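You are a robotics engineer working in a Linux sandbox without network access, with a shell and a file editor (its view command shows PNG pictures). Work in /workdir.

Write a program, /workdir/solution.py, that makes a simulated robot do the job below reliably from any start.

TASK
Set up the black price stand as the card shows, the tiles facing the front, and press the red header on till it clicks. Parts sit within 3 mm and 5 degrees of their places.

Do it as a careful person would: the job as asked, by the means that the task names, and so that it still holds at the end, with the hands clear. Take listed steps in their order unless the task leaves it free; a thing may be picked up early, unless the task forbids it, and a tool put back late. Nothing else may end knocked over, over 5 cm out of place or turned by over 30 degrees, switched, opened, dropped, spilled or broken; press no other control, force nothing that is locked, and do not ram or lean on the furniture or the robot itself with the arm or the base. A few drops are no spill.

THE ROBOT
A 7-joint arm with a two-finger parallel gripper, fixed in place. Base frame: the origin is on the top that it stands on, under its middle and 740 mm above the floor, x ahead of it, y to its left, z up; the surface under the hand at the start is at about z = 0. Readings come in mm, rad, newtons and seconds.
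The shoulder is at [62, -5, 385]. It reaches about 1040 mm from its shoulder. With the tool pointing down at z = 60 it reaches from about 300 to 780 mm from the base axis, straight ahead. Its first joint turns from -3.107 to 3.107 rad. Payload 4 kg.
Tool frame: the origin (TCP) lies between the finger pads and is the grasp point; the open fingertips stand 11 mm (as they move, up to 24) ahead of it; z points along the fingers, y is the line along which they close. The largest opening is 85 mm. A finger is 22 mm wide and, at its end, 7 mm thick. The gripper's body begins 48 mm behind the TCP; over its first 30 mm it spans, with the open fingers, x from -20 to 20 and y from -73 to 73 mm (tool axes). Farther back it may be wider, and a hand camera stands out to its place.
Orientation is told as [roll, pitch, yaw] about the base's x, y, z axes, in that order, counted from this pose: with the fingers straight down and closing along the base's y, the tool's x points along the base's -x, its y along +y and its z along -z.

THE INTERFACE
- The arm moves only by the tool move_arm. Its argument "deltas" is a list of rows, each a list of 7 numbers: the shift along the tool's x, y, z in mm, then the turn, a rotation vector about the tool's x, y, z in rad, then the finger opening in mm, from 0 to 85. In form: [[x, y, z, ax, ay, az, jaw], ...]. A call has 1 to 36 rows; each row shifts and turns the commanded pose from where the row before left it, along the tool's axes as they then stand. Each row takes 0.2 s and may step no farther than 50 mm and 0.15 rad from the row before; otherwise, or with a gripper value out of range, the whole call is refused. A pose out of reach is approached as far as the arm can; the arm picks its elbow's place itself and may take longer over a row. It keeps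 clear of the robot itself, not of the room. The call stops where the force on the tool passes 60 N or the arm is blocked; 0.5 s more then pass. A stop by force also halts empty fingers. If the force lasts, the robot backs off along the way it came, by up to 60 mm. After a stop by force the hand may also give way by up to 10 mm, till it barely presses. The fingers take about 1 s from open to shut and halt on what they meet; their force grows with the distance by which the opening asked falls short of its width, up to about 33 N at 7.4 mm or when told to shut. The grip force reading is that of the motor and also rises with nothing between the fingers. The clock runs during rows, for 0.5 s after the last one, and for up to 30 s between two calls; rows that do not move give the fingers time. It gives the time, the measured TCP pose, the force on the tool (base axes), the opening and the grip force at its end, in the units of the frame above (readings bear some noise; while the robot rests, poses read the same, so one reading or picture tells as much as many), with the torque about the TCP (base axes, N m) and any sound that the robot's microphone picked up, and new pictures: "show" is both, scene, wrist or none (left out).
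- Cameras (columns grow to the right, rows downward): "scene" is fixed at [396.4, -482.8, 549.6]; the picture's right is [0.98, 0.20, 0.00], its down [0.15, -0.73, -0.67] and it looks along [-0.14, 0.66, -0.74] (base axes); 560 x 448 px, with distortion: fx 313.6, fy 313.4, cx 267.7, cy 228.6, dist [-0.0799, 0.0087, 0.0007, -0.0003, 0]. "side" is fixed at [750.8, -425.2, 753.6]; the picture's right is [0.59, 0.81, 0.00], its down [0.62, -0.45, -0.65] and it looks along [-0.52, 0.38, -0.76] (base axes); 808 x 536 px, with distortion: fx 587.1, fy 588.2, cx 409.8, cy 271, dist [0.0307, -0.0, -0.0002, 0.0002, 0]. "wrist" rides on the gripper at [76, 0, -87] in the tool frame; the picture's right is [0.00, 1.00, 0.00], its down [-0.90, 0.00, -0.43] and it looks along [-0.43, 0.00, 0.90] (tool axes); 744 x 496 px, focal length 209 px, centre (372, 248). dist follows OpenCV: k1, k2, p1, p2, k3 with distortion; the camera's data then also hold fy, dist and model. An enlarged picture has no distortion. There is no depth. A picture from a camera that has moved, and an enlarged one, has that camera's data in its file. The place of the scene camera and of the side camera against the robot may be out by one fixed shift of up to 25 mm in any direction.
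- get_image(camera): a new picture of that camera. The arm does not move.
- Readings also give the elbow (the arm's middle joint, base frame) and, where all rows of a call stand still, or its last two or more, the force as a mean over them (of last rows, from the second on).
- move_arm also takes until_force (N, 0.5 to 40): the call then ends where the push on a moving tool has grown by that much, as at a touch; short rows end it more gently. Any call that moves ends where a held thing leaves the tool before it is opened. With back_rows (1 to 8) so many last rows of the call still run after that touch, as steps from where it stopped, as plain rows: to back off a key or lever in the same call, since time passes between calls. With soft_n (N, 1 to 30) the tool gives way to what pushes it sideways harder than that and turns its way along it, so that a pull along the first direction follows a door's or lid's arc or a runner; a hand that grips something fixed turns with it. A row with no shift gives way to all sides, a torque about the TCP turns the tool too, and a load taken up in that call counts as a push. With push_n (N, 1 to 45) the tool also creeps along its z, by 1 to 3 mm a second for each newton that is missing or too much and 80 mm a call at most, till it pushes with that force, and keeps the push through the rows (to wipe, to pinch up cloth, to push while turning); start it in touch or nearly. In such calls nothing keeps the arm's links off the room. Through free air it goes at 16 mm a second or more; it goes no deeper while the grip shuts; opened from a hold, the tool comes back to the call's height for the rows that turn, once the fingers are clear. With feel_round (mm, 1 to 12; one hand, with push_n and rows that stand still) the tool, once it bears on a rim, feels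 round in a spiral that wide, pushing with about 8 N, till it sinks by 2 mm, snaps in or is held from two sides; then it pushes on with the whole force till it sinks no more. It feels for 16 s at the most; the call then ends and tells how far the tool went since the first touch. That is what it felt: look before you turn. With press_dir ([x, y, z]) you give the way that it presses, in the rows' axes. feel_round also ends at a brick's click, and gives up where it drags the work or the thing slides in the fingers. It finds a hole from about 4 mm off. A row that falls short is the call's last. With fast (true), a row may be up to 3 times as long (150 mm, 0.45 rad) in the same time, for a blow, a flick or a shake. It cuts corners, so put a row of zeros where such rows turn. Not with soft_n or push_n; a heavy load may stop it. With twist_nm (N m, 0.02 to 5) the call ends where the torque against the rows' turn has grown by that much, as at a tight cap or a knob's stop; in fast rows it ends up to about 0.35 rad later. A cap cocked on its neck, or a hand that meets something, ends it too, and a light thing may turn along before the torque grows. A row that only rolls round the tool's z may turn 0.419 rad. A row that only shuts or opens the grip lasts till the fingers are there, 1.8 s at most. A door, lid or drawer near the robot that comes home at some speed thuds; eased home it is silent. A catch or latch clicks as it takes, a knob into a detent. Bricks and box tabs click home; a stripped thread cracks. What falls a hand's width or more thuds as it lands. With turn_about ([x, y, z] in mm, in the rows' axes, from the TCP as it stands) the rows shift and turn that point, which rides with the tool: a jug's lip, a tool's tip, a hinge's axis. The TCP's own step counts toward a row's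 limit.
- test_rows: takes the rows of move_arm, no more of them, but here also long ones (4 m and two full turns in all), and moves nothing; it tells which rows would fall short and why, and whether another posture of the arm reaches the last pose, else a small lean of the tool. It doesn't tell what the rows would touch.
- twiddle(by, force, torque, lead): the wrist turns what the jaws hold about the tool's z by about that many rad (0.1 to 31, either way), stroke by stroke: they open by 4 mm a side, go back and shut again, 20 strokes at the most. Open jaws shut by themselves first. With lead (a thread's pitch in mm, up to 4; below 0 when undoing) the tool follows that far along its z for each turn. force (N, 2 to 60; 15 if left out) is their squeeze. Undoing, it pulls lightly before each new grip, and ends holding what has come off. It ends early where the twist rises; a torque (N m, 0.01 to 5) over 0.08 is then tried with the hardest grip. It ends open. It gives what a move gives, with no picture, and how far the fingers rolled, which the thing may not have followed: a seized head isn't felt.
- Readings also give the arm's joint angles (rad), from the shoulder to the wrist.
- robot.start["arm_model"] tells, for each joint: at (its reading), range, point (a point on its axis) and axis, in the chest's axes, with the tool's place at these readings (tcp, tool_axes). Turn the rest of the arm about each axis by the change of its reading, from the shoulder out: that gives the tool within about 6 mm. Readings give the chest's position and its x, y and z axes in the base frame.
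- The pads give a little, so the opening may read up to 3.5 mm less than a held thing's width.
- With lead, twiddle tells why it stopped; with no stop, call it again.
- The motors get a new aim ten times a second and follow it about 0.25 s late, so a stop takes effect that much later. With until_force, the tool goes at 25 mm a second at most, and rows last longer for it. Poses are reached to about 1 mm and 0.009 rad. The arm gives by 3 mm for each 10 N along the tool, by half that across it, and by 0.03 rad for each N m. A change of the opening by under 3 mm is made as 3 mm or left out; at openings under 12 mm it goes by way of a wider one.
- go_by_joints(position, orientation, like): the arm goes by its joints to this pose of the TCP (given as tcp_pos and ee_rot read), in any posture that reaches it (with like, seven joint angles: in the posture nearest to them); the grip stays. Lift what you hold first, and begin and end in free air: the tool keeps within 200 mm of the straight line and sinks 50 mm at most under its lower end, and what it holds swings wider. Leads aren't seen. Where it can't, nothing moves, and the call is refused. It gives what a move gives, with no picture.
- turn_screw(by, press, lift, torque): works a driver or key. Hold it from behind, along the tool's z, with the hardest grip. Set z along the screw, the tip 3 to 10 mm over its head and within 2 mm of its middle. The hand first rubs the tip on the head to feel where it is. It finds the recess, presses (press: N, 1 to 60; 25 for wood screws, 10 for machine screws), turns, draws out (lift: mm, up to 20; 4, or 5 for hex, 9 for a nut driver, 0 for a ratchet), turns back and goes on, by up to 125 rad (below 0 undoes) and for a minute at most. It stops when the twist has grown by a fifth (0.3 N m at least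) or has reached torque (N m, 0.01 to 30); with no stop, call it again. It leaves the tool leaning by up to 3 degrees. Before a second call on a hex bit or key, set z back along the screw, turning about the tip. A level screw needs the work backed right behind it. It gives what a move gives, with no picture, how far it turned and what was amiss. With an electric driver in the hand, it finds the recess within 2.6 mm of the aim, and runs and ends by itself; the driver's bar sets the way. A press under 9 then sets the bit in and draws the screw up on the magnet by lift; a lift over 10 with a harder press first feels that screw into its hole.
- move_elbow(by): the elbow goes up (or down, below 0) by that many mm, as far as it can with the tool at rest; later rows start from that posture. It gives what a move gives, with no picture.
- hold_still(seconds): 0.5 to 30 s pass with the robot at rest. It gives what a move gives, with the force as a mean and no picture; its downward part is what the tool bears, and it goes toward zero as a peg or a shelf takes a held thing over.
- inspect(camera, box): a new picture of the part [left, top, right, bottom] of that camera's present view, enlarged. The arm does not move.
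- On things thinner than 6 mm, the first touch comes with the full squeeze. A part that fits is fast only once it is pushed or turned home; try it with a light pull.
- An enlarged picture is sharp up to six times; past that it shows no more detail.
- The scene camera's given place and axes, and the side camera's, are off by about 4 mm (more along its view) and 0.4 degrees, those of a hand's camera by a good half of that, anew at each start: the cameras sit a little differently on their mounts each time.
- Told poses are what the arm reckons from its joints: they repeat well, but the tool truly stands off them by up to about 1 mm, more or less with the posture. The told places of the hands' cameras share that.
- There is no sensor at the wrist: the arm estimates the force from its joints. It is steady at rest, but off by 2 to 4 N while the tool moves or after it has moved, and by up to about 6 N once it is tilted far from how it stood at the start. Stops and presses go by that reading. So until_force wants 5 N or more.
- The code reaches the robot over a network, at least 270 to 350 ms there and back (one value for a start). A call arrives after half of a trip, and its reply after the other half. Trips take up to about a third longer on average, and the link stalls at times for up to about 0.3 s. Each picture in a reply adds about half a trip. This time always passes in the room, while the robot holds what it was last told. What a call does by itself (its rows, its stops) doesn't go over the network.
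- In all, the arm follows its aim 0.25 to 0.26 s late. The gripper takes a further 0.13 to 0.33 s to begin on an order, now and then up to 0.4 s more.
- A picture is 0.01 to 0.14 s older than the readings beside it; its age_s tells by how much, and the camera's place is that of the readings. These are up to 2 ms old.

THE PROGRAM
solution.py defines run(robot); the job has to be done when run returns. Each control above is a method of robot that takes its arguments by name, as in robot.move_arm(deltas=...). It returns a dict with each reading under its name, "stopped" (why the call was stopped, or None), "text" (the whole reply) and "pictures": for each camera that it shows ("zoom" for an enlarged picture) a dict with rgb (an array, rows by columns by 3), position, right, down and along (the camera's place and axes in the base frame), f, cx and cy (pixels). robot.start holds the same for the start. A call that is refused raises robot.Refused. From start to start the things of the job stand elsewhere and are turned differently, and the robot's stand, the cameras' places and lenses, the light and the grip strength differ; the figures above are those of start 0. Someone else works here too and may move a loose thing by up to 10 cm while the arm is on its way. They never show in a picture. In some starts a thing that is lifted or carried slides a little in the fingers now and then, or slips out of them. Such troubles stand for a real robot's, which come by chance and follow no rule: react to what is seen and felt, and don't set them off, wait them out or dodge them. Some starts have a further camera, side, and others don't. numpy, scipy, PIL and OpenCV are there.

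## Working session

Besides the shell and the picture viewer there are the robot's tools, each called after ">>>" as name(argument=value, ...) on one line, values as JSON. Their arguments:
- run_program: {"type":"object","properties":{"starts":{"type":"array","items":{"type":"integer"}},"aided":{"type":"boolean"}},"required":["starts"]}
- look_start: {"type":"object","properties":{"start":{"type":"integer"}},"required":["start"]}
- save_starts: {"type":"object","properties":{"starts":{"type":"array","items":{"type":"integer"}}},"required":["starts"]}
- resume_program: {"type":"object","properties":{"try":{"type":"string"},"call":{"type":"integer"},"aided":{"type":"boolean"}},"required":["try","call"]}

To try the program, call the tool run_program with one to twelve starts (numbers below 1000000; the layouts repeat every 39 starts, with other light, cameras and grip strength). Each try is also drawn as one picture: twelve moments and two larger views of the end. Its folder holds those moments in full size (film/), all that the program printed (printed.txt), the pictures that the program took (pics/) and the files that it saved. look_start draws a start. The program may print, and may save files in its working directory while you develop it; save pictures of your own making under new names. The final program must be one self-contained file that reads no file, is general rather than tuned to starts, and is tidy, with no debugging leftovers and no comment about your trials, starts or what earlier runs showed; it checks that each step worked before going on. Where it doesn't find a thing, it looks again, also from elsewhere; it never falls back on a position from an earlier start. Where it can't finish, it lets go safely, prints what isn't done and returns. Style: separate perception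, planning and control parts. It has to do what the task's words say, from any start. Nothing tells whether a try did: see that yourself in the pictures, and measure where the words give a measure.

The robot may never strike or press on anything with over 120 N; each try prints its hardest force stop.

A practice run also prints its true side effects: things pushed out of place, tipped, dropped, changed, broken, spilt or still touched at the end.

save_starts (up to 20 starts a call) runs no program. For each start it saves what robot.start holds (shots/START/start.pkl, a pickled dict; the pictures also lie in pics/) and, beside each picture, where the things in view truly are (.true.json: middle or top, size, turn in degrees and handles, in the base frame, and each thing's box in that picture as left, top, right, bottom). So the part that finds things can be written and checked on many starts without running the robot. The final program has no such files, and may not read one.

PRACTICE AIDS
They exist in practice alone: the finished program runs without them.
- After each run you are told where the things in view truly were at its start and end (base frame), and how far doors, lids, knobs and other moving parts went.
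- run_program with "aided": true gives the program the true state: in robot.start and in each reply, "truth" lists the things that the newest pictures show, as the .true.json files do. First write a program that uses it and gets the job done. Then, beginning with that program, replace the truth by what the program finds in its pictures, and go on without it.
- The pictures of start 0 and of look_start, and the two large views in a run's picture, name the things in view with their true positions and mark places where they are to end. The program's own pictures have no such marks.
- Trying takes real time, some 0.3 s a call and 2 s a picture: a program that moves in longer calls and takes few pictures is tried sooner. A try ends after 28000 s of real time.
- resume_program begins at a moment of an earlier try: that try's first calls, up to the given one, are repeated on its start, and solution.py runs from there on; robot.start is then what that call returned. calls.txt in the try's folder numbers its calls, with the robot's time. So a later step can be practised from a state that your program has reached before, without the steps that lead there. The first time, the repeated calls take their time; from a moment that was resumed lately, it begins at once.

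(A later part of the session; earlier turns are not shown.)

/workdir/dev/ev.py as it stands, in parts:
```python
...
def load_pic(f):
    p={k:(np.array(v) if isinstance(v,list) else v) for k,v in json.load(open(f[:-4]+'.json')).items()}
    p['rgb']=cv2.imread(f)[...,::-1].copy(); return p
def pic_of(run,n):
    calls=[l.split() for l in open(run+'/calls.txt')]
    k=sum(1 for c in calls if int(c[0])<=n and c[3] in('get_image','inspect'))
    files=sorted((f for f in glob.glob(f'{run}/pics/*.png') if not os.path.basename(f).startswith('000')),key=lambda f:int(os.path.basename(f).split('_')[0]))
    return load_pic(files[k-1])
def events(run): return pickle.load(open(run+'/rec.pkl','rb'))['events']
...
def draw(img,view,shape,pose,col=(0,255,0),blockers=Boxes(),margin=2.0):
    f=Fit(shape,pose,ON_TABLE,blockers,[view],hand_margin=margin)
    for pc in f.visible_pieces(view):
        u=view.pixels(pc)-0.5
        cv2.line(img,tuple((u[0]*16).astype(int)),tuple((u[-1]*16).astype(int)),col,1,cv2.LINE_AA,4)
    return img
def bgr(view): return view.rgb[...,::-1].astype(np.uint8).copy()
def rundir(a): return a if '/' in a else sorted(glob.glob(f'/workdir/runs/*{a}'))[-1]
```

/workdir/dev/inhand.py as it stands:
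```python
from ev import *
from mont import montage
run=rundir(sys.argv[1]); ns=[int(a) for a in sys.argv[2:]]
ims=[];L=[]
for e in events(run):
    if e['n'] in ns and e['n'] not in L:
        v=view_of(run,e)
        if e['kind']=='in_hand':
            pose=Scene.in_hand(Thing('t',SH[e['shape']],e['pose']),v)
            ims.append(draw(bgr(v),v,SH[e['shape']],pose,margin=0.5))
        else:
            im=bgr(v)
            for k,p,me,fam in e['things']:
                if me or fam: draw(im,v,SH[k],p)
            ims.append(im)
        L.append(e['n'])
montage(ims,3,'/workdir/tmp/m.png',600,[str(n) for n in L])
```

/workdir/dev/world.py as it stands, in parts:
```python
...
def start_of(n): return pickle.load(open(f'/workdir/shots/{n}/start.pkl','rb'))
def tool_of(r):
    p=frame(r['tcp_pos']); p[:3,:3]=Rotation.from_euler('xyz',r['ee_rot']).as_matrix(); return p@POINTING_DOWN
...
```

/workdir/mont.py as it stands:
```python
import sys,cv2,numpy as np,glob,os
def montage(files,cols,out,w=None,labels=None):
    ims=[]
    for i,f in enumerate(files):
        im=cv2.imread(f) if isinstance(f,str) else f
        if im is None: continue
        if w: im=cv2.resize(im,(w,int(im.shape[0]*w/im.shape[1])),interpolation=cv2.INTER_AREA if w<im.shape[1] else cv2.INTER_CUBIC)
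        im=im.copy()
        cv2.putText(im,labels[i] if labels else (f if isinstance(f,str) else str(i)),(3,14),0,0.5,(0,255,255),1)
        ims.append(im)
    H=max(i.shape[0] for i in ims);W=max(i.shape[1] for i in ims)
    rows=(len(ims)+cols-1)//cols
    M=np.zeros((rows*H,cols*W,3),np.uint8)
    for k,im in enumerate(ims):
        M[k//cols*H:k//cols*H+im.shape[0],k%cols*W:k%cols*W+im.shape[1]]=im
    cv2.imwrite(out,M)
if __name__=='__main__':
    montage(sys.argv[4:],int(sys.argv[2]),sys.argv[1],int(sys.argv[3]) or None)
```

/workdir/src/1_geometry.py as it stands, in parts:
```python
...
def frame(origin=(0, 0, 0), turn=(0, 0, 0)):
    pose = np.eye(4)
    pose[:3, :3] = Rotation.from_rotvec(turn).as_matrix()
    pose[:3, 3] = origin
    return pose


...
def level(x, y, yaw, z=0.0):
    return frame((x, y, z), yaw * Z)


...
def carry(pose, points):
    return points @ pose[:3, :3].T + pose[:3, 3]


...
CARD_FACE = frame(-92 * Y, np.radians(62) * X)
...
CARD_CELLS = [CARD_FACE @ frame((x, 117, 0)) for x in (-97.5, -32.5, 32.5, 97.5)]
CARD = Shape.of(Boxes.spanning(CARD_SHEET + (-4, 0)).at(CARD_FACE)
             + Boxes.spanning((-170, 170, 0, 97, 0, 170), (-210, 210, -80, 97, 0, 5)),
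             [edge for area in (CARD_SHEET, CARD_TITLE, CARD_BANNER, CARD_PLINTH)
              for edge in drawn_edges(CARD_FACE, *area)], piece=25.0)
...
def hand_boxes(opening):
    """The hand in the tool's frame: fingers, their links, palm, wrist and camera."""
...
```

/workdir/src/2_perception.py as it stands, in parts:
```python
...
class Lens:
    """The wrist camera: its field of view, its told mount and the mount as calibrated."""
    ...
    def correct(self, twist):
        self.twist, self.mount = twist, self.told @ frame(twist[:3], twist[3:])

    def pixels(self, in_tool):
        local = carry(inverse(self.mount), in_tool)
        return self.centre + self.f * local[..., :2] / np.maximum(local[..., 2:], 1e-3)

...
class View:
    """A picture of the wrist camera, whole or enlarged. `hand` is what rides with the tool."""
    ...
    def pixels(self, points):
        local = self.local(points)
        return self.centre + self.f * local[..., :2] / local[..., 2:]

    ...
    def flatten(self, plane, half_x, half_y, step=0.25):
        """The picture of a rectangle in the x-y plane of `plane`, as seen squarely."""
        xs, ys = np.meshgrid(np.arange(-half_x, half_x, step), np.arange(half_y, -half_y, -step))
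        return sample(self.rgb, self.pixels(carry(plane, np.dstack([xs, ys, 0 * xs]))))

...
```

```bash
cd /workdir && cat > tr.sh <<'EOF'
#!/bin/bash
# tr.sh RUN from to [all]
d=$(ls -d /workdir/runs/*$1 | tail -1)
awk -v a=${2:-0} -v b=${3:-9999} '{n=substr($0,2,index($0,"]")-2)+0; if(n>=a&&n<=b) print}' $d/trace.txt | if [ -z "$4" ]; then grep -v "  off \|go_by_joints {}.*[0-9]  $"; else cat; fi | sed 's/; the commanded pose now lies on the row.s line, as far along as the tool got//; s/the force on the tool changed by as much as was asked/touch/; s/{.until_force.: /uf/' | cut -c1-${W:-200}
EOF
chmod +x tr.sh; echo S2; ./tr.sh 014_start2 25 60; echo S4; W=330 ./tr.sh 014_start4 | grep -v candid; echo S6;  W=330 ./tr.sh 014_start6 | grep -v candid; echo S5; ./tr.sh 014_start5 0 99 all | grep -v " off"
```

```text
S2
[ 25] read card True (397.0 -489.7 0.1 y178.4 t0.0)
[ 25] likeness [[-0.35, -0.31, -0.24, -0.09, 0.97, -0.25, -0.16, -0.36], [0.99, -0.18, 0.33, 0.01, -0.34, 0.33, 0.49, 0.99], [0.03, 0.04, 0.6, 0.99, -0.12, 0.61, 0.53, 0.01], [0.99, -0.18, 0.31, 0.01,
[ 25] move tile (194.2 -202.4 39.0 y169.2 t0.0) -> (403.1 -195.3 43.0 y-163.7 t0.0) cost 2.3 w14 lean 15/15 grip [-5.56  0.   20.75]
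[ 26]     move_arm {} [ 397.7 -390.6  260. ] F [1.5 1.7 0.5] w 29.7  
[ 28] confirm tile holder True (151.3 -235.2 0.1 y-10.8 t0.1) m1.00 [(44, 44), (91, 91)] tw[-0.05 -0.24  0.09  0.04  0.05 -0.01] err[-0.4 0.1 0.1 y0.2 tilt0]
[ 28] confirm tile True (194.7 -202.7 39.7 y169.2 t0.1) m1.00 [(10, 10), (18, 18)] tw[ 0.52 -0.09  0.58  0.01 -0.01 -0.03] err[-0.7 -0.4 0.7 y0.2 tilt0]
[ 29]     move_arm uf10.0} [ 208.1 -205.2   89.3] F [1.8 0.9 1.1] w 29.7  
[ 30] confirm tile holder True (151.3 -234.9 0.4 y-10.8 t0.1) m1.00 [(36, 36), (75, 75)] tw[0.   0.21 0.4  0.04 0.07 0.01] err[-0.3 -0.1 0.4 y0.2 tilt0]
[ 30] confirm tile True (195.1 -202.6 40.2 y169.2 t0.1) m1.00 [(10, 10), (18, 18)] tw[ 0.33 -0.06  0.24  0.02  0.    0.03] err[-1.0 -0.6 1.2 y0.2 tilt0]
[ 31]     move_arm uf10.0} [ 199.8 -203.3   60.9] F [ 0.3 -0.3  1.2] w 29.7  
[ 32]     move_arm {} [ 200.2 -203.6   61.1] F [ 0.5 -0.3  1.5] w 14.1  
[ 33]     move_arm uf15.0} [ 200.7 -203.8  132.2] F [-0.8  1.2 -1.7] w 0.0 STOP stopped in row 4: the held thing left the tool; the commanded pose is now the measured one 
[ 33] RECOVER <run_path>.Trouble: the tile slipped out of the fingers
[ 34]     move_arm {} [ 200.6 -203.8  132. ] F [-0.7  1.4 -1.6] w 30.0  
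[ 35]     move_arm uf20} [ 202.3 -204.1  140.2] F [ 0.8  1.2 -0.9] w 30.0  
[ 39] candidates tile 1.00(157.7 -296.0 20.0 y-50.5 t90.0) 0.72(217.7 -174.7 20.0 y-140.2 t90.0) 0.66(264.7 -203.8 7.0 y91.2 t90.0) 0.61(183.0 -153.8 7.0 y-100.5 t90.0)
[ 43] settle tile False (157.7 -296.0 20.0 y-50.5 t90.0) m0.42 [(3, 10), (18, 40)] tw[17.79  0.32 -0.   -0.   -0.   -0.28] err[18.1 18.8 -19.0 y-39.5 tilt0] lens [0.31 0.28 2.17] [-0.2  -0.16 -0.05]
[ 47] settle tile False (217.7 -174.7 20.0 y-140.2 t90.0) m0.25 [(7, 22), (10, 46)] tw[ 7.48 -9.31  0.   -0.    0.   14.  ] err[-18.9 -32.5 -19.0 y50.8 tilt0] lens [0.31 0.28 2.17] [-0.2  -0.16 -0.05]
[ 51] settle tile False (264.7 -203.8 7.0 y91.2 t90.0) m0.17 [(1, 11), (9, 49)] tw[ -5.89  -9.56   0.     0.     0.   -15.14] err[-70.6 -12.9 -32.0 y-77.8 tilt0] lens [0.31 0.28 2.17] [-0.2  -0.16 -0.
[ 55] candidates tile 1.42(392.2 -238.7 20.0 y147.5 t90.0) 1.27(376.9 -243.1 20.0 y159.8 t90.0) 1.10(395.2 -263.6 7.0 y104.3 t90.0) 1.09(384.7 -368.5 7.0 y-91.5 t90.0)
[ 59] settle tile False (392.2 -238.7 20.0 y147.5 t90.0) m0.46 [(6, 8), (16, 40)] tw[-5.74  6.68  0.   -0.   -0.   -0.35] err[-202.4 -3.0 -19.0 y-21.5 tilt0] lens [0.31 0.28 2.17] [-0.2  -0.16 -0.05]
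S4
[  1]     move_arm {} [299.4 309.9 400.4] F [ 1.1  1.  -1.5] w 85.1  
[ 11] settle tile holder True (313.0 -85.9 -0.0 y64.7 t0.0) m0.99 [(134, 134), (225, 228)] tw[ 0.88  0.03  0.   -0.    0.    0.14] err[-0.5 0.9 -0.0 y0.7 tilt0] lens [ 0.37 -0.04  4.34] [-0.02  0.08 -0.06]
[ 11] read tile holder True (313.0 -85.9 -0.0 y64.7 t0.0)
[ 15] settle tile holder True (712.7 277.4 -0.0 y73.8 t0.0) m0.99 [(121, 121), (227, 232)] tw[ 0.13 -0.34  0.02 -0.   -0.    0.24] err[-0.3 -0.4 -0.0 y-0.2 tilt0] lens [-0.18 -0.35  4.4 ] [-0.07  0.2  -0.13]
[ 15] read tile holder True (712.7 277.4 -0.0 y73.8 t0.0)
[ 19] settle header True (589.6 54.8 18.0 y48.4 t0.0) m1.00 [(114, 114), (20, 20)] tw[ 0.77  0.03  0.01 -0.   -0.   -0.06] err[-1.0 -0.1 0.0 y0.4 tilt0] lens [-0.16 -0.33  4.45] [-0.06  0.19 -0.12]
[ 19] read header True (589.6 54.8 18.0 y48.4 t0.0)
[ 23] settle stand True (521.6 121.3 -0.1 y34.0 t0.0) m0.98 [(200, 200), (114, 120)] tw[ 0.96  0.13 -0.06 -0.   -0.   -0.02] err[-0.7 0.1 -0.1 y-0.0 tilt0] lens [-0.12 -0.35  4.43] [-0.08  0.18 -0.1 ]
[ 23] read stand True (521.6 121.3 -0.1 y-146.0 t0.0)
[ 25] read card True (701.9 -42.1 0.0 y-130.9 t0.0)
S6
[  1]     move_arm {} [544.    3.1 400.7] F [ 0.1  0.6 -0.4] w 85.0  
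[ 11] settle tile holder True (662.3 377.8 -0.0 y44.8 t0.0) m1.00 [(133, 133), (231, 232)] tw[-2.23 -0.38  0.   -0.   -0.    0.6 ] err[-0.7 -0.3 -0.0 y-0.2 tilt0] lens [0.4  0.62 1.85] [-0.01  0.03 -0.03]
[ 11] read tile holder True (662.3 377.8 -0.0 y44.8 t0.0)
[ 16] settle tile holder True (320.7 -96.9 -0.0 y28.2 t0.0) m0.98 [(133, 133), (243, 249)] tw[ 0.   -0.42 -0.04  0.   -0.    0.13] err[-0.7 0.3 -0.0 y0.2 tilt0] lens [0.49 0.88 1.87] [ 0.04 -0.   -0.06]
[ 16] read tile holder True (320.7 -96.9 -0.0 y28.2 t0.0)
[ 20] settle header True (570.2 23.8 18.0 y47.6 t0.0) m1.00 [(114, 114), (20, 20)] tw[-0.63 -0.18 -0.    0.   -0.   -0.13] err[-1.4 0.4 -0.0 y-0.4 tilt0] lens [0.68 0.89 1.8 ] [ 0.04 -0.02 -0.04]
[ 20] read header True (570.2 23.8 18.0 y47.6 t0.0)
[ 24] settle stand True (483.9 124.8 0.0 y61.6 t0.0) m0.97 [(204, 204), (108, 118)] tw[-0.28 -0.23  0.04  0.   -0.   -0.11] err[-1.1 0.4 0.0 y-0.4 tilt0] lens [0.81 0.63 1.62] [-0.02 -0.03 -0.04]
[ 24] read stand True (483.9 124.8 0.0 y-118.4 t0.0)
[ 26] read card True (741.8 -6.5 0.1 y-135.8 t0.0)
S5
[  1]     move_arm {} [479.7 235.6 400.2] F [ 0.5  0.1 -0.1] w 85.1  
[  2]     go_by_joints {} [299.6 294.8 420.1] F [1.  1.2 0.4] w 85.1  
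[  4]     go_by_joints {} [300.3 294.4 420.2] F [0.4 0.1 1.4] w 85.1  
[  6]     go_by_joints {} [299.9 294.7 419.9] F [0.2 0.  0.2] w 85.1  
[  7] candidates card 2.11(546.2 221.0 0.0 y-37.9 t0.0) 1.25(494.9 262.2 0.0 y-38.8 t0.0) 1.09(720.2 80.7 -0.0 y-39.5 t0.0) 0.96(586.8 186.9 0.0 y-38.1 t0.0)
[  7] candidates tile holder 2.80(470.2 -172.1 0.0 y-41.5 t0.0) 2.79(138.4 324.2 0.0 y-17.6 t0.0) 1.63(429.9 -135.3 0.0 y-41.8 t0.0) 1.53(441.1 -155.8 0.0 y48.7 t0.0)
[  8]     go_by_joints {} [ 426.2 -221.9  190.1] F [-0.4  0.9  0.2] w 85.1  
[ 10]     go_by_joints {} [ 514.5 -122.5  189.5] F [ 0.4 -0.2 -0.1] w 85.1  
[ 11] settle tile holder True (463.1 -167.9 0.0 y-41.3 t0.0) m1.00 [(132, 132), (213, 214)] tw[-7.12  4.18 -0.    0.    0.    0.21] err[0.0 0.1 0.0 y-0.3 tilt0] lens [-2.14  3.37  3.76] [ 0.24 -0.22 -
[ 11] read tile holder True (463.1 -167.9 0.0 y-41.3 t0.0)
[ 11] candidates tile holder 3.17(141.0 320.3 -0.0 y-17.0 t0.0) 1.64(123.1 325.8 -0.0 y-17.0 t0.0)
[ 12]     go_by_joints {} [169.8 265.5 260.1] F [ 0.6  0.5 -0.1] w 85.1  
[ 14]     go_by_joints {} [164.1 387.6 190.2] F [ 1.1 -0.8 -0.6] w 85.1  
[ 15] settle tile holder True (141.3 320.4 -0.0 y-17.2 t0.0) m1.00 [(132, 132), (227, 228)] tw[ 0.28  0.07 -0.   -0.    0.   -0.28] err[-0.8 0.2 -0.0 y-0.2 tilt0] lens [-1.33  3.17  3.69] [ 0.19 -0.44
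[ 15] read tile holder True (141.3 320.4 -0.0 y-17.2 t0.0)
[ 15] candidates header 2.39(373.2 173.6 18.0 y-47.9 t0.0) 2.08(643.3 423.5 18.0 y-39.2 t0.0) 2.02(815.4 282.5 18.0 y-39.4 t0.0) 2.02(717.3 363.1 18.0 y-39.4 t0.0)
[ 16]     go_by_joints {} [164.4 387.3 220.6] F [ 0.4  0.6 -0.5] w 85.1  
[ 17]     go_by_joints {} [404.7  66.6 219.6] F [1.8 0.2 0.5] w 85.1  
[ 18]     go_by_joints {} [404.   66.7 190.4] F [1. 0. 0.] w 85.1  
[ 20]     go_by_joints {} [439.8 170.1 189.7] F [ 0.3 -1.   0.8] w 85.1  
[ 21] settle header True (374.0 173.8 18.1 y-47.8 t0.0) m1.00 [(114, 114), (20, 20)] tw[ 0.84  0.18  0.06 -0.    0.    0.14] err[-0.5 0.6 0.1 y0.2 tilt0] lens [-1.55  2.84  3.79] [ 0.14 -0.38 -0.01]
[ 21] read header True (374.0 173.8 18.1 y-47.8 t0.0)
[ 21] candidates stand 2.07(345.6 76.8 -0.0 y-38.7 t0.0) 1.51(379.5 49.6 -0.0 y-38.7 t0.0)
[ 22]     go_by_joints {} [362.5 -44.6 259.6] F [ 1.1 -0.8 -0.3] w 85.1  
[ 24]     go_by_joints {} [391.6 130.9 190.3] F [0.6 0.8 0.2] w 85.1  
[ 25] settle stand True (346.2 76.6 0.1 y-38.6 t0.0) m0.98 [(204, 204), (117, 123)] tw[ 0.57 -0.14  0.09  0.    0.    0.11] err[-0.2 0.6 0.1 y0.4 tilt0] lens [-1.57  3.09  3.82] [ 0.2  -0.36 -0.13]
[ 25] read stand True (346.2 76.6 0.1 y-38.6 t0.0)
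[ 26]     go_by_joints {} [478.4 136.9 260.2] F [1.2 0.2 0.1] w 85.1  
[ 27] read card False (544.0 218.1 0.0 y-39.1 t0.0)
[ 28]     go_by_joints {} [496.2  50.3 259.8] F [ 1.5  0.9 -0.5] w 85.1  
[ 29] read card False (542.3 220.0 0.0 y-39.1 t0.0)
[ 30]     go_by_joints {} [470.4 139.6 259.9] F [ 0.9 -0.2 -0.8] w 85.1  
[ 31] read card False (540.7 220.9 0.1 y-39.1 t0.0)
```

```bash
cd /workdir && cat > dev/cardview.py <<'EOF'
from ev import *
from mont import montage
import re
def card_reads(run):
    lens_t=None
    for l in open(run+'/trace.txt'):
        m=re.search(r'lens \[(.*?)\] \[(.*?)\]',l)
        if m: lens_t=np.r_[np.array(m[1].split(),float),np.radians(np.array(m[2].split(),float))]
        m=re.match(r'\[ *(\d+)\] read card (\w+) \((\S+) (\S+) \S+ y(\S+)',l)
        if m:
            st=load_pic(run+'/pics/000_wrist.png'); p=pic_of(run,int(m[1]))
            yield int(m[1]),m[2],level(float(m[3]),float(m[4]),np.radians(float(m[5]))),p,lens_t
def lens_of(run,twist):
    n=int(run.split('start')[-1])
    ev=events(run)
    if ev:
        p=pic_of(run,ev[0]['n']); lens=Lens(p,ev[0]['tools'][0])
    else:
        from world import start_of,tool_of
        st=start_of(n); lens=Lens(st['pictures']['wrist'],tool_of(st))
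    lens.correct(twist); return lens
if __name__=='__main__':
    ims=[];L=[]
    for a in sys.argv[1:]:
        run=rundir(a)
        for n,ok,pose,p,tw in card_reads(run):
            v=View(p,lens_of(run,tw),hand_boxes(85))
            im=draw(bgr(v),v,CARD,pose)
            for c in CARD_CELLS:
                u=v.pixels(carry(pose@c,np.array([(-28,-38,0),(28,-38,0),(28,38,0),(-28,38,0)],float)))
                cv2.polylines(im,[u.astype(np.int32)],True,(255,0,0),1)
            ims.append(im);L.append(f'{a} {n} {ok}')
    montage(ims,3,'/workdir/tmp/m.png',620,L)
EOF
cd dev && python3 cardview.py 014_start4 014_start6 014_start5 014_start2
```

```text
(no output)
```

View /workdir/tmp/m.png

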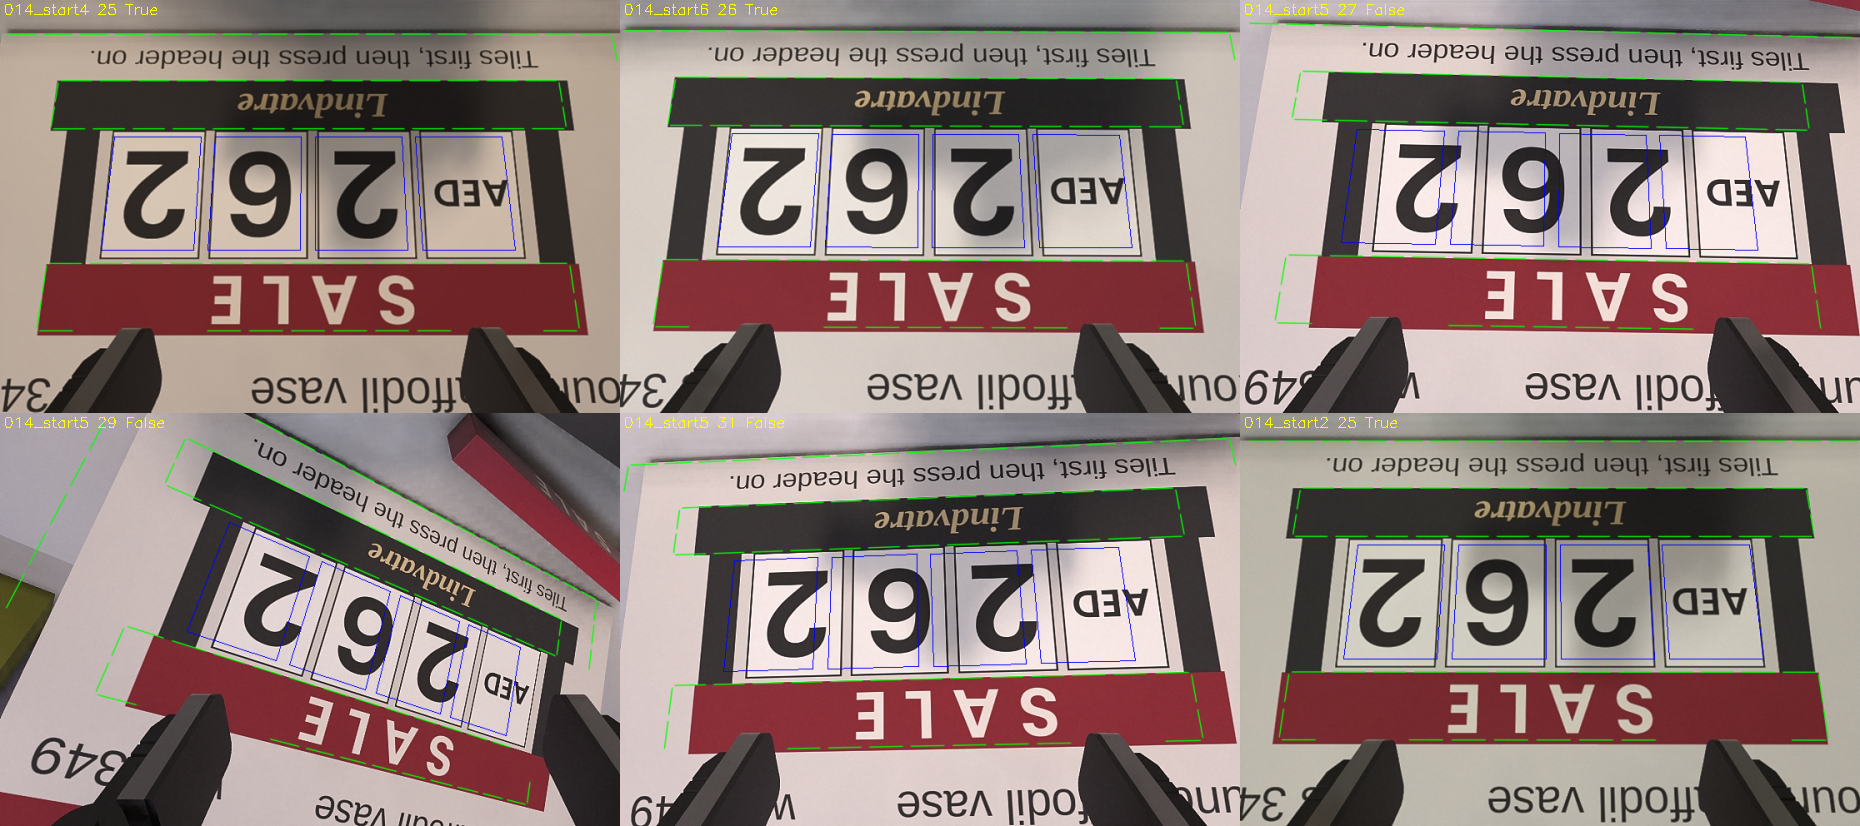

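```bash
cd /workdir/dev && cat > t12.py <<'EOF'
from cardview import *
for a in ('014_start4','014_start6','014_start2','014_start3','014_start8','014_start10'):
    run=rundir(a)
    for n,ok,pose,p,tw in card_reads(run):
        v=View(p,lens_of(run,tw),hand_boxes(85))
        F=v.flatten(pose@CARD_FACE@frame((0,150,0)),220,160,0.25).mean(2)
        def edges(prof,x0,sg,th=0.12):
            g=np.abs(np.gradient(cv2.GaussianBlur(prof[None],(0,0),1.2)[0]))/prof.max()*4
            return [round(x0+sg*i*0.25,1) for i in range(2,len(g)-2) if g[i]>th and g[i]>=g[i-1] and g[i]>g[i+1]]
        row=lambda y:F[int((310-y)*4)-4:int((310-y)*4)+4].mean(0)
        pl=edges(row(41),-220,1); c=(min(x for x in pl if x>-190)+max(x for x in pl if x<190))/2
        print(a,'c',c)
        for y in (41,80,167): print('  y',y,[round(x-c,1) for x in edges(row(y),-220,1)])
        col=lambda x:F[:,int((220+x+c)*4)-4:int((220+x+c)*4)+4].mean(1)
        for x in (-125,): print('  x',x,edges(col(x),310,-1))
        break
EOF
python3 t12.py
```

```text
014_start4 c -2.5
  y 41 [-171.3, 171.3]
  y 80 [-159.7, -138.3, -130.3, -129.0, -70.5, -69.3, -63.7, -62.7, -4.3, -3.0, 2.7, 3.7, 62.3, 63.5, 69.0, 70.3, 128.7, 130.0, 138.0, 159.5]
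  y 167 [-160.0, 159.5]
  x -125 [216.5, 205.5, 163.2, 160.2, 159.2, 75.5, 37.0, 23.0, 18.5, 16.0, 14.5, -0.8]
014_start6 c -2.3499999999999943
  y 41 [-171.2, 171.2]
  y 80 [-159.7, -138.2, -129.8, -128.8, -70.5, -69.2, -63.7, -62.7, -4.2, -3.2, 2.8, 3.8, 62.3, 63.5, 68.8, 70.1, 128.6, 129.8, 137.8, 159.5]
  y 167 [-159.8, 159.5]
  x -125 [218.0, 205.8, 163.5, 160.5, 159.2, 75.5, 37.0, 23.5, 18.8, 16.2, 14.5, -0.5, -4.0]
014_start2 c 2.0999999999999943
  y 41 [-170.9, 170.9]
  y 80 [-159.3, -137.9, -129.9, -128.6, -70.3, -69.1, -63.6, -62.3, -4.1, -2.9, 2.7, 3.9, 62.1, 63.4, 68.9, 70.1, 128.4, 129.7, 137.7, 159.1]
  y 167 [-159.3, 159.1]
  x -125 [219.2, 205.5, 163.2, 160.2, 159.2, 75.5, 37.0, 23.5, 20.2, 18.8, 16.0, 14.2, -0.5]
014_start3 c 2.6500000000000057
  y 41 [-171.2, 171.2]
  y 80 [-159.8, -138.5, -130.2, -128.9, -70.7, -69.5, -63.9, -62.7, -4.2, -2.9, 2.5, 3.8, 62.3, 63.5, 68.8, 70.1, 128.5, 129.8, 137.8, 159.3]
  y 167 [-159.8, 159.5]
  x -125 [215.2, 205.5, 163.2, 160.2, 159.0, 75.2, 37.0, 22.8, 18.5, 15.8, 14.2, -1.0]
014_start8 c 2.0999999999999943
  y 41 [-170.9, 170.9]
  y 80 [-159.3, -137.9, -129.6, -128.6, -70.1, -69.1, -63.6, -62.3, -4.1, -3.1, 2.9, 3.9, 62.1, 63.4, 68.9, 70.1, 128.4, 129.4, 137.4, 159.1]
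  y 167 [-159.6, 159.1]
  x -125 [217.0, 205.2, 163.2, 160.2, 159.0, 75.5, 36.8, 23.5, 20.0, 18.8, 16.2, 14.2, -0.5, -4.5]
014_start10 c -2.3499999999999943
  y 41 [-171.2, 171.2]
  y 80 [-159.8, -138.5, -130.2, -128.8, -70.5, -68.9, -63.7, -62.5, -3.9, -2.7, 2.8, 4.3, 62.5, 63.8, 69.1, 70.3, 128.8, 130.1, 138.2, 159.5]
  y 167 [-159.8, 159.5]
  x -125 [224.8, 205.0, 163.0, 160.0, 158.8, 74.5, 36.5, 22.5, 18.2, 15.5, 13.5, -1.5]
```

```bash
cd /workdir && echo S7; grep -n "RECOVER" runs/014_start7/trace.txt | head -2 | cut -c1-80; ./tr.sh 014_start7 86 150 | grep -v "move_arm {} \|uf1[05].0}.*[0-9]  $"; echo S9; ./tr.sh 014_start9 66 140 all| grep -v " off\|confirm" 
```

```text
S7
164:[ 98] RECOVER <run_path>.Trouble: the arm stopped on its way: the held thing
243:[148] RECOVER <run_path>.Trouble: the tile did not go down into its place
[ 86] confirm stand True (562.9 -173.9 -0.2 y146.8 t0.1) m0.98 [(54, 55), (33, 34)] tw[ 0.75  0.42 -0.18 -0.06  0.03 -0.4 ] err[2.4 0.2 -0.2 y-0.2 tilt0]
[ 86] confirm tile True (620.7 -211.7 43.4 y146.8 t0.1) m1.00 [(10, 10), (4, 4)] tw[ 0.03 -0.01  0.56  0.    0.    0.01] err[1.3 0.4 0.4 y-0.2 tilt0]
[ 86] move tile (756.4 -390.7 38.5 y134.6 t0.0) -> (582.2 -186.4 42.8 y146.8 t0.1) cost 2.4 w14 lean 30/30 grip [13.24  0.   22.93]
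[ 90] confirm tile holder True (702.7 -393.0 -0.8 y-45.4 t0.1) m0.99 [(39, 39), (54, 55)] tw[ 0.03  0.16 -0.84 -0.05 -0.    0.02] err[1.7 0.2 -0.8 y-0.4 tilt0]
[ 90] confirm tile True (756.4 -390.5 38.2 y134.4 t0.1) m1.00 [(10, 10), (7, 7)] tw[-0.05 -0.01  0.06  0.    0.01 -0.21] err[2.2 0.1 -0.8 y-0.6 tilt0]
[ 92] confirm tile holder True (702.7 -393.0 -0.8 y-45.4 t0.1) m0.99 [(24, 24), (47, 48)] tw[ 0.02  0.01 -0.8  -0.11 -0.02 -0.05] err[1.7 0.2 -0.8 y-0.4 tilt0]
[ 92] confirm tile True (756.3 -390.5 38.5 y134.3 t0.1) m1.00 [(10, 10), (4, 4)] tw[-0.09  0.03  0.19  0.    0.   -0.04] err[2.3 0.1 -0.5 y-0.7 tilt0]
[ 96] in_hand tile still m1.00 [(4, 4), (4, 4)] tw[-1.98 -0.14  4.56 -0.01  1.68 -0.02] prior err[0.9 0.2 4.3 y-0.4 tilt0] fit err[0.4 0.1 -0.7 y-0.4 tilt0]
[ 98]     go_by_joints {} [ 718.  -222.3  174.6] F [0.5 1.  0.7] w 0.0 STOP the held thing left the tool; the commanded pose is now the measured one HEARD thud
[ 98] RECOVER <run_path>.Trouble: the arm stopped on its way: the held thing left the tool; the commanded pose is now the measured one
[103] candidates tile 1.72(613.6 -120.6 20.0 y-164.0 t90.0) 1.69(629.3 -122.9 30.0 y169.5 t0.0) 1.27(625.7 -123.0 20.0 y79.0 t90.0) 1.00(664.9 -260.8 30.0 y75.4 t0.0)
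[107] settle tile True (613.6 -120.9 20.0 y-93.3 t90.0) m0.98 [(19, 20), (44, 44)] tw[-0.04 -0.25 -0.01 -0.   -0.    0.06] err[0.2 -1.4 -0.0 y9.7 tilt90] lens [-0.98  2.64 -1.27] [ 0.07 -0.05 -0.09]
[107] read tile False (613.6 -120.9 20.0 y-93.3 t90.0)
[109] settle tile True (613.6 -120.9 20.0 y-106.3 t90.0) m0.96 [(33, 35), (71, 73)] tw[ 0.05 -0.06 -0.02 -0.    0.    0.05] err[0.2 -1.3 -0.0 y-3.3 tilt90] lens [-0.96  2.62 -1.31] [ 0.06 -0.05 -0.1 ]
[109] read tile True (613.6 -120.9 20.0 y73.7 t90.0)
[109] move tile (613.6 -120.9 20.0 y73.7 t90.0) -> (550.0 -40.0 20.0 y-90.0 t90.0) cost 0.6 w14 lean 0/0 grip [11.48  0.   15.  ]
[112] confirm tile True (613.0 -120.6 19.5 y-152.0 t90.0) m1.00 [(10, 10), (22, 22)] tw[-0.61  0.36 -0.46  0.03 -0.05 -0.09] err[0.0 -2.0 -0.5 y-49.0 tilt90]
[114] confirm tile True (612.7 -120.7 19.5 y178.9 t89.9) m1.00 [(10, 10), (22, 22)] tw[-0.32 -0.1  -0.53 -0.   -0.06 -0.01] err[0.2 -2.3 -0.5 y-78.1 tilt90]
[118] in_hand tile still m1.00 [(10, 10), (6, 6)] tw[ 0.23 -0.09 -1.8  -0.03  0.18  0.02] prior err[-2.1 -0.9 -0.9 y84.1 tilt90] fit err[-1.9 -0.7 0.9 y42.3 tilt90]
[120] in_hand tile still m1.00 [(10, 10), (6, 6)] tw[ 0.33 -0.4  -1.75 -0.01  0.07 -0.01] prior err[0.2 1.0 -0.6 y-81.1 tilt90] fit err[0.7 1.0 1.1 y-75.1 tilt90]
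[122] in_hand tile SLID m1.00 [(10, 10), (5, 5)] tw[ 0.28 -0.71 -2.85 -0.01 -0.14 -0.03] prior err[-0.2 0.4 -2.1 y-71.2 tilt90] fit err[0.5 0.8 0.8 y-86.8 tilt90]
[127] confirm tile True (550.0 -39.9 19.3 y35.3 t90.0) m1.00 [(10, 10), (22, 22)] tw[ 0.05  0.14 -0.65 -0.02  0.04 -0.09] err[-0.1 -1.0 -0.7 y-54.7 tilt90]
[127] move tile (550.0 -39.9 19.3 y35.3 t90.0) -> (582.2 -186.4 42.8 y146.8 t0.1) cost 6.8 w14 lean 45/45 grip [16.65  0.   26.65]
[131] confirm tile True (550.3 -39.0 20.2 y33.6 t90.0) m1.00 [(10, 10), (22, 22)] tw[ 0.22  0.9   0.16 -0.01  0.02  0.02] err[-1.0 -0.7 0.2 y-56.4 tilt90]
[133] confirm tile True (550.3 -38.9 20.8 y-77.6 t89.9) m1.00 [(10, 10), (22, 22)] tw[ 0.05  0.11  0.76  0.08  0.02 -0.05] err[-1.1 -0.7 0.8 y12.4 tilt90]
[137] in_hand tile still m1.00 [(6, 6), (11, 11)] tw[-0.86 -0.26  0.98  0.   -0.05  0.02] prior err[-0.7 -1.2 0.7 y45.0 tilt90] fit err[0.4 -0.4 0.6 y24.0 tilt90]
[142] confirm stand True (562.7 -174.0 -1.0 y146.8 t0.0) m1.00 [(20, 20), (16, 16)] tw[-0.25 -0.13 -1.02 -0.04  0.03  0.04] err[2.5 0.4 -1.0 y-0.2 tilt0]
[143] in_hand tile SLID m1.00 [(6, 6), (4, 4)] tw[ 1.6  -0.38 -1.02 -0.02  3.17 -0.03] prior err[3.7 0.4 1.2 y-0.2 tilt2] fit err[3.3 -0.0 3.0 y-0.2 tilt2]
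[145] confirm stand True (562.5 -173.7 -0.7 y146.8 t0.0) m0.98 [(29, 29), (16, 17)] tw[-0.16  0.29 -0.66 -0.01 -0.03  0.01] err[2.8 0.3 -0.7 y-0.2 tilt0]
[146] in_hand tile still m1.00 [(6, 6), (4, 4)] tw[-0.87  0.04  1.31  0.    0.86  0.  ] prior err[2.8 0.7 2.8 y-0.3 tilt1] fit err[2.6 0.7 1.3 y-0.3 tilt1]
[148]     move_arm uf10.0} [ 568.2 -177.9   78.2] F [2.3 0.9 3.3] w 14.1 STOP stopped in row 12: touch 
[148] RECOVER <run_path>.Trouble: the tile did not go down into its place
[149]     move_arm uf20} [ 567.2 -177.1  139.7] F [ 0.7  1.2 -2.2] w 14.1  
[150] in_hand tile still m1.00 [(6, 6), (4, 4)] tw[-0.71  0.01  0.81  0.    1.77 -0.  ] prior err[1.9 0.2 3.2 y-0.3 tilt1] fit err[1.9 0.2 2.1 y-0.3 tilt1]
S9
[ 66]     move_arm uf10.0} [ 529.7 -136.3  141.9] F [ 0.5 -1.  -2.5] w 29.4  
[ 67] move tile (691.4 -279.0 39.0 y113.2 t0.0) -> (578.9 -214.4 43.2 y122.1 t0.1) cost 1.1 w14 lean 15/15 grip [ 6.85  0.   25.58]
[ 68]     move_arm {} [ 529.6 -136.2  141.6] F [ 0.4 -1.1 -2.6] w 29.4  
[ 69]     go_by_joints {} [ 680.7 -254.5  136.7] F [ 0.1 -1.5 -0.3] w 29.4  
[ 71]     move_arm uf10.0} [ 685.7 -265.6   94. ] F [ 0.2 -1.5  0.8] w 29.4  
[ 73]     move_arm uf10.0} [ 688.9 -273.5   64.8] F [0.1 0.4 0.7] w 29.4  
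[ 74]     move_arm {} [ 688.8 -273.2   64.6] F [0.1 0.4 0.9] w 13.9  
[ 75]     move_arm uf15.0} [ 688.6 -272.9  103.7] F [ 0.6 -1.1 -1.1] w 0.0 STOP stopped in row 3: the held thing left the tool; the commanded pose is now the measured one 
[ 75] RECOVER <run_path>.Trouble: the tile slipped out of the fingers
[ 76]     move_arm {} [ 688.8 -272.9  103.9] F [ 0.7 -1.1 -1.3] w 30.1  
[ 77]     move_arm uf20} [ 685.3 -264.2  140.2] F [ 0.1 -0.9 -1.9] w 30.1  
[ 78]     go_by_joints {} [ 658.9 -170.7  259.6] F [-0.9 -1.3 -0.2] w 30.1  
[ 80]     go_by_joints {} [ 628.7 -299.8  190.1] F [-0.7 -0.8 -0.8] w 30.1  
[ 81] candidates tile 1.19(606.4 -194.6 20.0 y36.1 t90.0) 1.15(620.4 -225.3 30.0 y125.2 t0.0) 0.95(636.0 -190.4 7.0 y32.1 t90.0) 0.94(632.0 -183.9 7.0 y32.2 t90.0)
[ 82]     go_by_joints {} [ 572.1 -136.9  190.4] F [ 0.5 -1.2 -1.5] w 30.1  
[ 84]     go_by_joints {} [ 624.7 -316.9  190.1] F [-1.2 -0.3  0. ] w 30.1  
[ 85] settle tile False (606.4 -194.6 20.0 y36.1 t90.0) m0.45 [(2, 4), (18, 40)] tw[  2.97 -11.2    0.     0.    -0.     0.48] err[-90.8 -32.1 -23.0 y-86.9 tilt0] lens [-1.06  2.09 -1.23] [ 0.12 -0.4 
[ 86]     go_by_joints {} [706.  -75.6 190.1] F [ 0.9 -1.4 -1. ] w 30.1  
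[ 88]     go_by_joints {} [ 564.5 -263.3  189.5] F [-0.6 -0.3 -0.3] w 30.1  
[ 89] settle tile False (620.4 -225.3 30.0 y125.2 t0.0) m0.39 [(8, 24), (14, 32)] tw[  2.76   3.18  -0.    -0.    -0.   -10.41] err[78.2 43.5 -9.0 y11.2 tilt0] lens [-1.06  2.09 -1.23] [ 0.12 -0.4   0
[ 90]     go_by_joints {} [ 634.2 -187.6  189.6] F [-1.3 -1.   0.7] w 30.1  
[ 92]     go_by_joints {} [ 602.  -133.4  190.6] F [ 0.3 -1.5 -0.6] w 30.1  
[ 93] settle tile False (636.0 -190.4 7.0 y32.1 t90.0) m0.17 [(0, 29), (10, 30)] tw[-10.93  12.99  -0.    -0.     0.    -0.06] err[103.7 15.1 -32.0 y-81.9 tilt0] lens [-1.06  2.09 -1.23] [ 0.12 -0.4  
[ 94]     go_by_joints {} [640.5 -97.5 259.7] F [-0.3 -0.5 -1. ] w 30.1  
[ 96]     go_by_joints {} [ 692.6 -276.2  190.3] F [-0.2 -2.1 -1.7] w 30.1  
[ 97] candidates tile 1.38(499.9 -172.5 30.0 y122.3 t0.0) 1.28(495.1 -164.9 20.0 y-168.2 t90.0) 1.21(492.1 -160.0 20.0 y-167.8 t90.0) 1.15(476.4 -167.5 7.0 y32.3 t90.0)
[ 98]     go_by_joints {} [ 557.3 -137.   189.6] F [-1.1  0.4 -0.5] w 30.1  
[100]     go_by_joints {} [ 442.5 -207.9  189.9] F [ 0.  -1.2  0.5] w 30.1  
[101] settle tile False (499.9 -172.5 30.0 y122.3 t0.0) m0.38 [(11, 23), (7, 25)] tw[ 5.61 16.47 -0.01  0.    0.    6.3 ] err[-14.2 45.2 -13.0 y-0.7 tilt0] lens [-1.06  2.09 -1.23] [ 0.12 -0.4   0.11]
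[102]     go_by_joints {} [ 460.7 -107.3  189.9] F [-1.  -0.3 -0.8] w 30.1  
[104]     go_by_joints {} [ 529.8 -222.3  189.8] F [-1.5 -0.5  0.6] w 30.1  
[105] settle tile False (495.1 -164.9 20.0 y-168.2 t90.0) m0.41 [(10, 20), (16, 44)] tw[-8.06 12.61 -0.    0.   -0.   -0.12] err[-5.2 45.0 -23.0 y68.8 tilt0] lens [-1.06  2.09 -1.23] [ 0.12 -0.4   0.1
[106]     go_by_joints {} [ 457.7 -102.8  190.1] F [ 0.5 -1.3 -0.9] w 30.1  
[108]     go_by_joints {} [ 526.7 -217.6  190.4] F [-0.3 -0.9 -0.5] w 30.1  
[109] settle tile False (492.1 -160.0 20.0 y-167.8 t90.0) m0.41 [(10, 20), (16, 44)] tw[-1.25  1.72 -0.    0.   -0.   -0.04] err[0.5 44.9 -23.0 y69.2 tilt0] lens [-1.06  2.09 -1.23] [ 0.12 -0.4   0.11
[110]     go_by_joints {} [ 406.5 -156.1  420. ] F [ 0.5  0.1 -1.1] w 30.1  
[112]     go_by_joints {} [ 406.3 -156.2  419.9] F [ 0.3  1.7 -0.1] w 30.1  
[114]     go_by_joints {} [ 406.8 -155.8  419.7] F [-0.2  0.1 -0.2] w 30.1  
[115] candidates tile 1.75(192.6 -604.6 20.0 y-146.3 t90.0) 1.73(170.5 -582.5 20.0 y-157.8 t90.0) 1.57(-35.6 327.3 7.0 y121.6 t90.0) 1.54(145.6 -546.0 20.0 y-147.9 t90.0)
[116]     go_by_joints {} [  29.  -549.7  219.9] F [ 1.8 -0.2  0.2] w 30.1  
[117]     go_by_joints {} [  29.2 -549.6  190. ] F [0.9 0.1 1. ] w 30.1  
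[119]     go_by_joints {} [ 210.1 -623.   190.1] F [-0.9 -0.3 -0.2] w 30.1  
[120] settle tile False (192.6 -604.6 20.0 y-146.3 t90.0) m0.27 [(10, 25), (11, 52)] tw[  0.28   8.     0.     0.    -0.   -10.29] err[-209.2 538.2 -23.0 y-89.3 tilt0] lens [-1.06  2.09 -1.23] [ 0.12 
[121]     go_by_joints {} [ 125.2 -532.7  190.1] F [ 0.9 -1.4 -1.7] w 30.1  
[123]     go_by_joints {} [ 282.4 -632.1  190.3] F [ 0.7  0.2 -0.8] w 30.1  
[124] settle tile False (170.5 -582.5 20.0 y-157.8 t90.0) m0.21 [(10, 30), (9, 60)] tw[-4.12 12.18  0.   -0.    0.   10.08] err[-178.6 544.6 -23.0 y79.2 tilt0] lens [-1.06  2.09 -1.23] [ 0.12 -0.4   0
[125]     go_by_joints {} [ 279.  -622.7  365.4] F [ 0.9 -1.3 -0.8] w 30.1  
[126]     go_by_joints {} [ 608.7 -318.5  317.2] F [ 0.4 -1.5 -0.3] w 30.1  
[127]     go_by_joints {} [624.7 109.3 267.1] F [ 0.4 -0.2  0.5] w 30.1  
[128]     go_by_joints {} [352.1 384.8 222. ] F [-0.1 -1.3  1. ] w 30.1  
[129]     go_by_joints {} [ 21.2 361.1 190. ] F [-0.4  1.4  0.6] w 30.1  
[130] RECOVER <run_path>.Trouble: go_by_joints was refused: it found no way there; nothing moved
[131]     move_arm {} [ 21.6 361.4 189.9] F [-0.4  1.4  0.5] w 30.1  
[131] RECOVER <run_path>.Trouble: go_by_joints was refused: it found no way there; nothing moved
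[132]     move_arm {} [ 21.6 361.4 189.9] F [-0.4  1.4  0.4] w 30.1  
[132] RECOVER <run_path>.Trouble: go_by_joints was refused: it found no way there; nothing moved
[133]     move_arm {} [ 21.6 361.4 189.9] F [-0.5  1.4  0.5] w 30.1  
[133] RECOVER <run_path>.Trouble: go_by_joints was refused: it found no way there; nothing moved
[134]     move_arm {} [ 21.6 361.4 189.9] F [-0.5  1.4  0.5] w 30.1  
[134] RECOVER <run_path>.Trouble: go_by_joints was refused: it found no way there; nothing moved
[135]     move_arm {} [ 21.7 361.4 189.9] F [-0.3  1.4  0.4] w 30.1  
[135] RECOVER <run_path>.Trouble: go_by_joints was refused: it found no way there; nothing moved
[136]     move_arm {} [ 21.6 361.4 189.9] F [-0.5  1.5  0.5] w 30.1  
[136] RECOVER <run_path>.Trouble: go_by_joints was refused: it found no way there; nothing moved
[137]     move_arm {} [ 21.6 361.4 189.9] F [-0.4  1.4  0.3] w 30.1  
```

```bash
cd /workdir && ./tr.sh 014_start7 147 172 all | grep -v "confirm" | cut -c1-170; echo S12; grep RECOVER runs/014_start12/trace.txt | head -3 | cut -c1-100; cd dev; python3 inhand.py 014_start7 96 137 143 145 146 150
```

```text
[147]     move_arm uf15.0} [ 568.  -177.5   88.2] F [1.2 1.7 0.7] w 14.1  
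[147]         off [ 0.44 -0.22  0.36] [ 0.01  0.18 -0.11]
[148]     move_arm uf10.0} [ 568.2 -177.9   78.2] F [2.3 0.9 3.3] w 14.1 STOP stopped in row 12: touch 
[148]         off [ 0.64 -0.62 12.36] [-0.05  0.09 -0.11]
[148] RECOVER <run_path>.Trouble: the tile did not go down into its place
[149]     move_arm uf20} [ 567.2 -177.1  139.7] F [ 0.7  1.2 -2.2] w 14.1  
[149]         off [-1.   0.8 -0.3] [0.06 0.1  0.  ]
[150] in_hand tile still m1.00 [(6, 6), (4, 4)] tw[-0.71  0.01  0.81  0.    1.77 -0.  ] prior err[1.9 0.2 3.2 y-0.3 tilt1] fit err[1.9 0.2 2.1 y-0.3 tilt1]
[151]     go_by_joints {} [ 567.3 -177.   160.7] F [-0.2  1.3 -0.5] w 14.1  
[151]         off [ 0.36 -0.12  0.45] [-0.04 -0.02 -0.11]
[153] in_hand tile still m1.00 [(6, 6), (4, 4)] tw[-0.78  0.03  0.85  0.    1.78 -0.  ] prior err[2.0 0.2 3.2 y-0.3 tilt1] fit err[2.0 0.3 2.0 y-0.3 tilt1]
[154]     move_arm uf15.0} [ 566.7 -177.3   89.4] F [0.8 1.4 2.1] w 14.1  
[154]         off [ 0.02 -0.14 -0.18] [-0.04 -0.05 -0.15]
[156] in_hand tile still m1.00 [(6, 6), (8, 8)] tw[-1.84  0.03  2.15 -0.01 -2.47 -0.04] prior err[1.7 -0.1 3.3 y-0.3 tilt1] fit err[1.7 -0.0 0.4 y-0.3 tilt1]
[157]     move_arm uf15.0} [ 566.7 -177.1   87.2] F [0.1 1.2 1.5] w 14.1  
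[157]         off [-0.19 -0.24 -0.15] [-0.08 -0.   -0.09]
[158]     move_arm uf10.0} [ 568.4 -177.6   78.1] F [1.4 0.9 2.6] w 14.1 STOP stopped in row 12: touch 
[158]         off [ 1.51 -0.74 12.75] [-0.07 -0.14 -0.01]
[158] RECOVER <run_path>.Trouble: the tile did not go down into its place
[159]     move_arm uf20} [ 566.7 -176.8  139.8] F [ 1.5  0.8 -1.5] w 14.1  
[159]         off [-1.7  0.8 -0.2] [-0.01  0.14 -0.08]
[160] in_hand tile still m1.00 [(6, 6), (4, 4)] tw[-1.06 -0.26  0.79 -0.02  1.79 -0.02] prior err[1.8 0.3 3.6 y-0.3 tilt1] fit err[2.0 0.0 2.3 y-0.3 tilt1]
[161]     go_by_joints {} [ 567.1 -175.9  160.6] F [ 0.4  2.1 -2.6] w 14.1  
[161]         off [0.38 0.54 0.5 ] [-0.07  0.25 -0.08]
[163] in_hand tile still m1.00 [(6, 6), (4, 4)] tw[-1.15 -0.2   0.86 -0.01  1.92 -0.02] prior err[0.7 0.0 3.6 y-0.3 tilt2] fit err[1.0 -0.2 2.2 y-0.3 tilt2]
[164]     move_arm uf15.0} [ 566.2 -177.    89.9] F [0.2 0.4 0.5] w 14.1  
[164]         off [ 0.05 -0.4   0.49] [-0.01  0.02 -0.23]
[166] in_hand tile still m1.00 [(6, 6), (4, 4)] tw[-1.14 -0.25  0.85 -0.02  1.72 -0.02] prior err[1.9 0.6 3.7 y-0.3 tilt2] fit err[2.2 0.4 2.3 y-0.3 tilt2]
[167]     move_arm uf15.0} [ 566.1 -176.9   86.9] F [0.6 1.  0.2] w 14.1  
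[167]         off [ 0.08 -0.49 -0.41] [-0.01  0.17  0.01]
[168]     move_arm uf10.0} [ 567.8 -177.4   77.8] F [1.5 0.4 2.7] w 14.1 STOP stopped in row 12: touch 
[168]         off [ 1.78 -0.99 12.49] [-0.29 -0.26 -0.05]
[168] RECOVER <run_path>.Trouble: the tile did not go down into its place
[169]     move_arm uf20} [ 565.8 -176.9  140.1] F [ 0.9  0.4 -2.9] w 14.1  
[169]         off [-2.   0.5  0.1] [0.16 0.24 0.06]
[170] in_hand tile still m1.00 [(6, 6), (4, 4)] tw[-1.67 -0.19  1.   -0.01  1.84 -0.02] prior err[0.4 0.0 4.0 y-0.2 tilt2] fit err[1.0 -0.2 2.2 y-0.2 tilt2]
[171]     go_by_joints {} [ 566.1 -175.7  159.5] F [ 0.2 -0.1 -0.5] w 14.1  
[171]         off [ 0.42  0.51 -0.25] [-0.06  0.26  0.05]
S12
[ 64] RECOVER <run_path>.Trouble: the tile did not go down into its place
[151] RECOVER <run_path>.Trouble: the stand is not where it was
[187] RECOVER <run_path>.Trouble: no place to look fromTraceback (most recent call last):
  File "/workdir/dev/inhand.py", line 9, in <module>
    pose=Scene.in_hand(Thing('t',SH[e['shape']],e['pose']),v)
TypeError: Scene.in_hand() missing 1 required positional argument: 'view'
```

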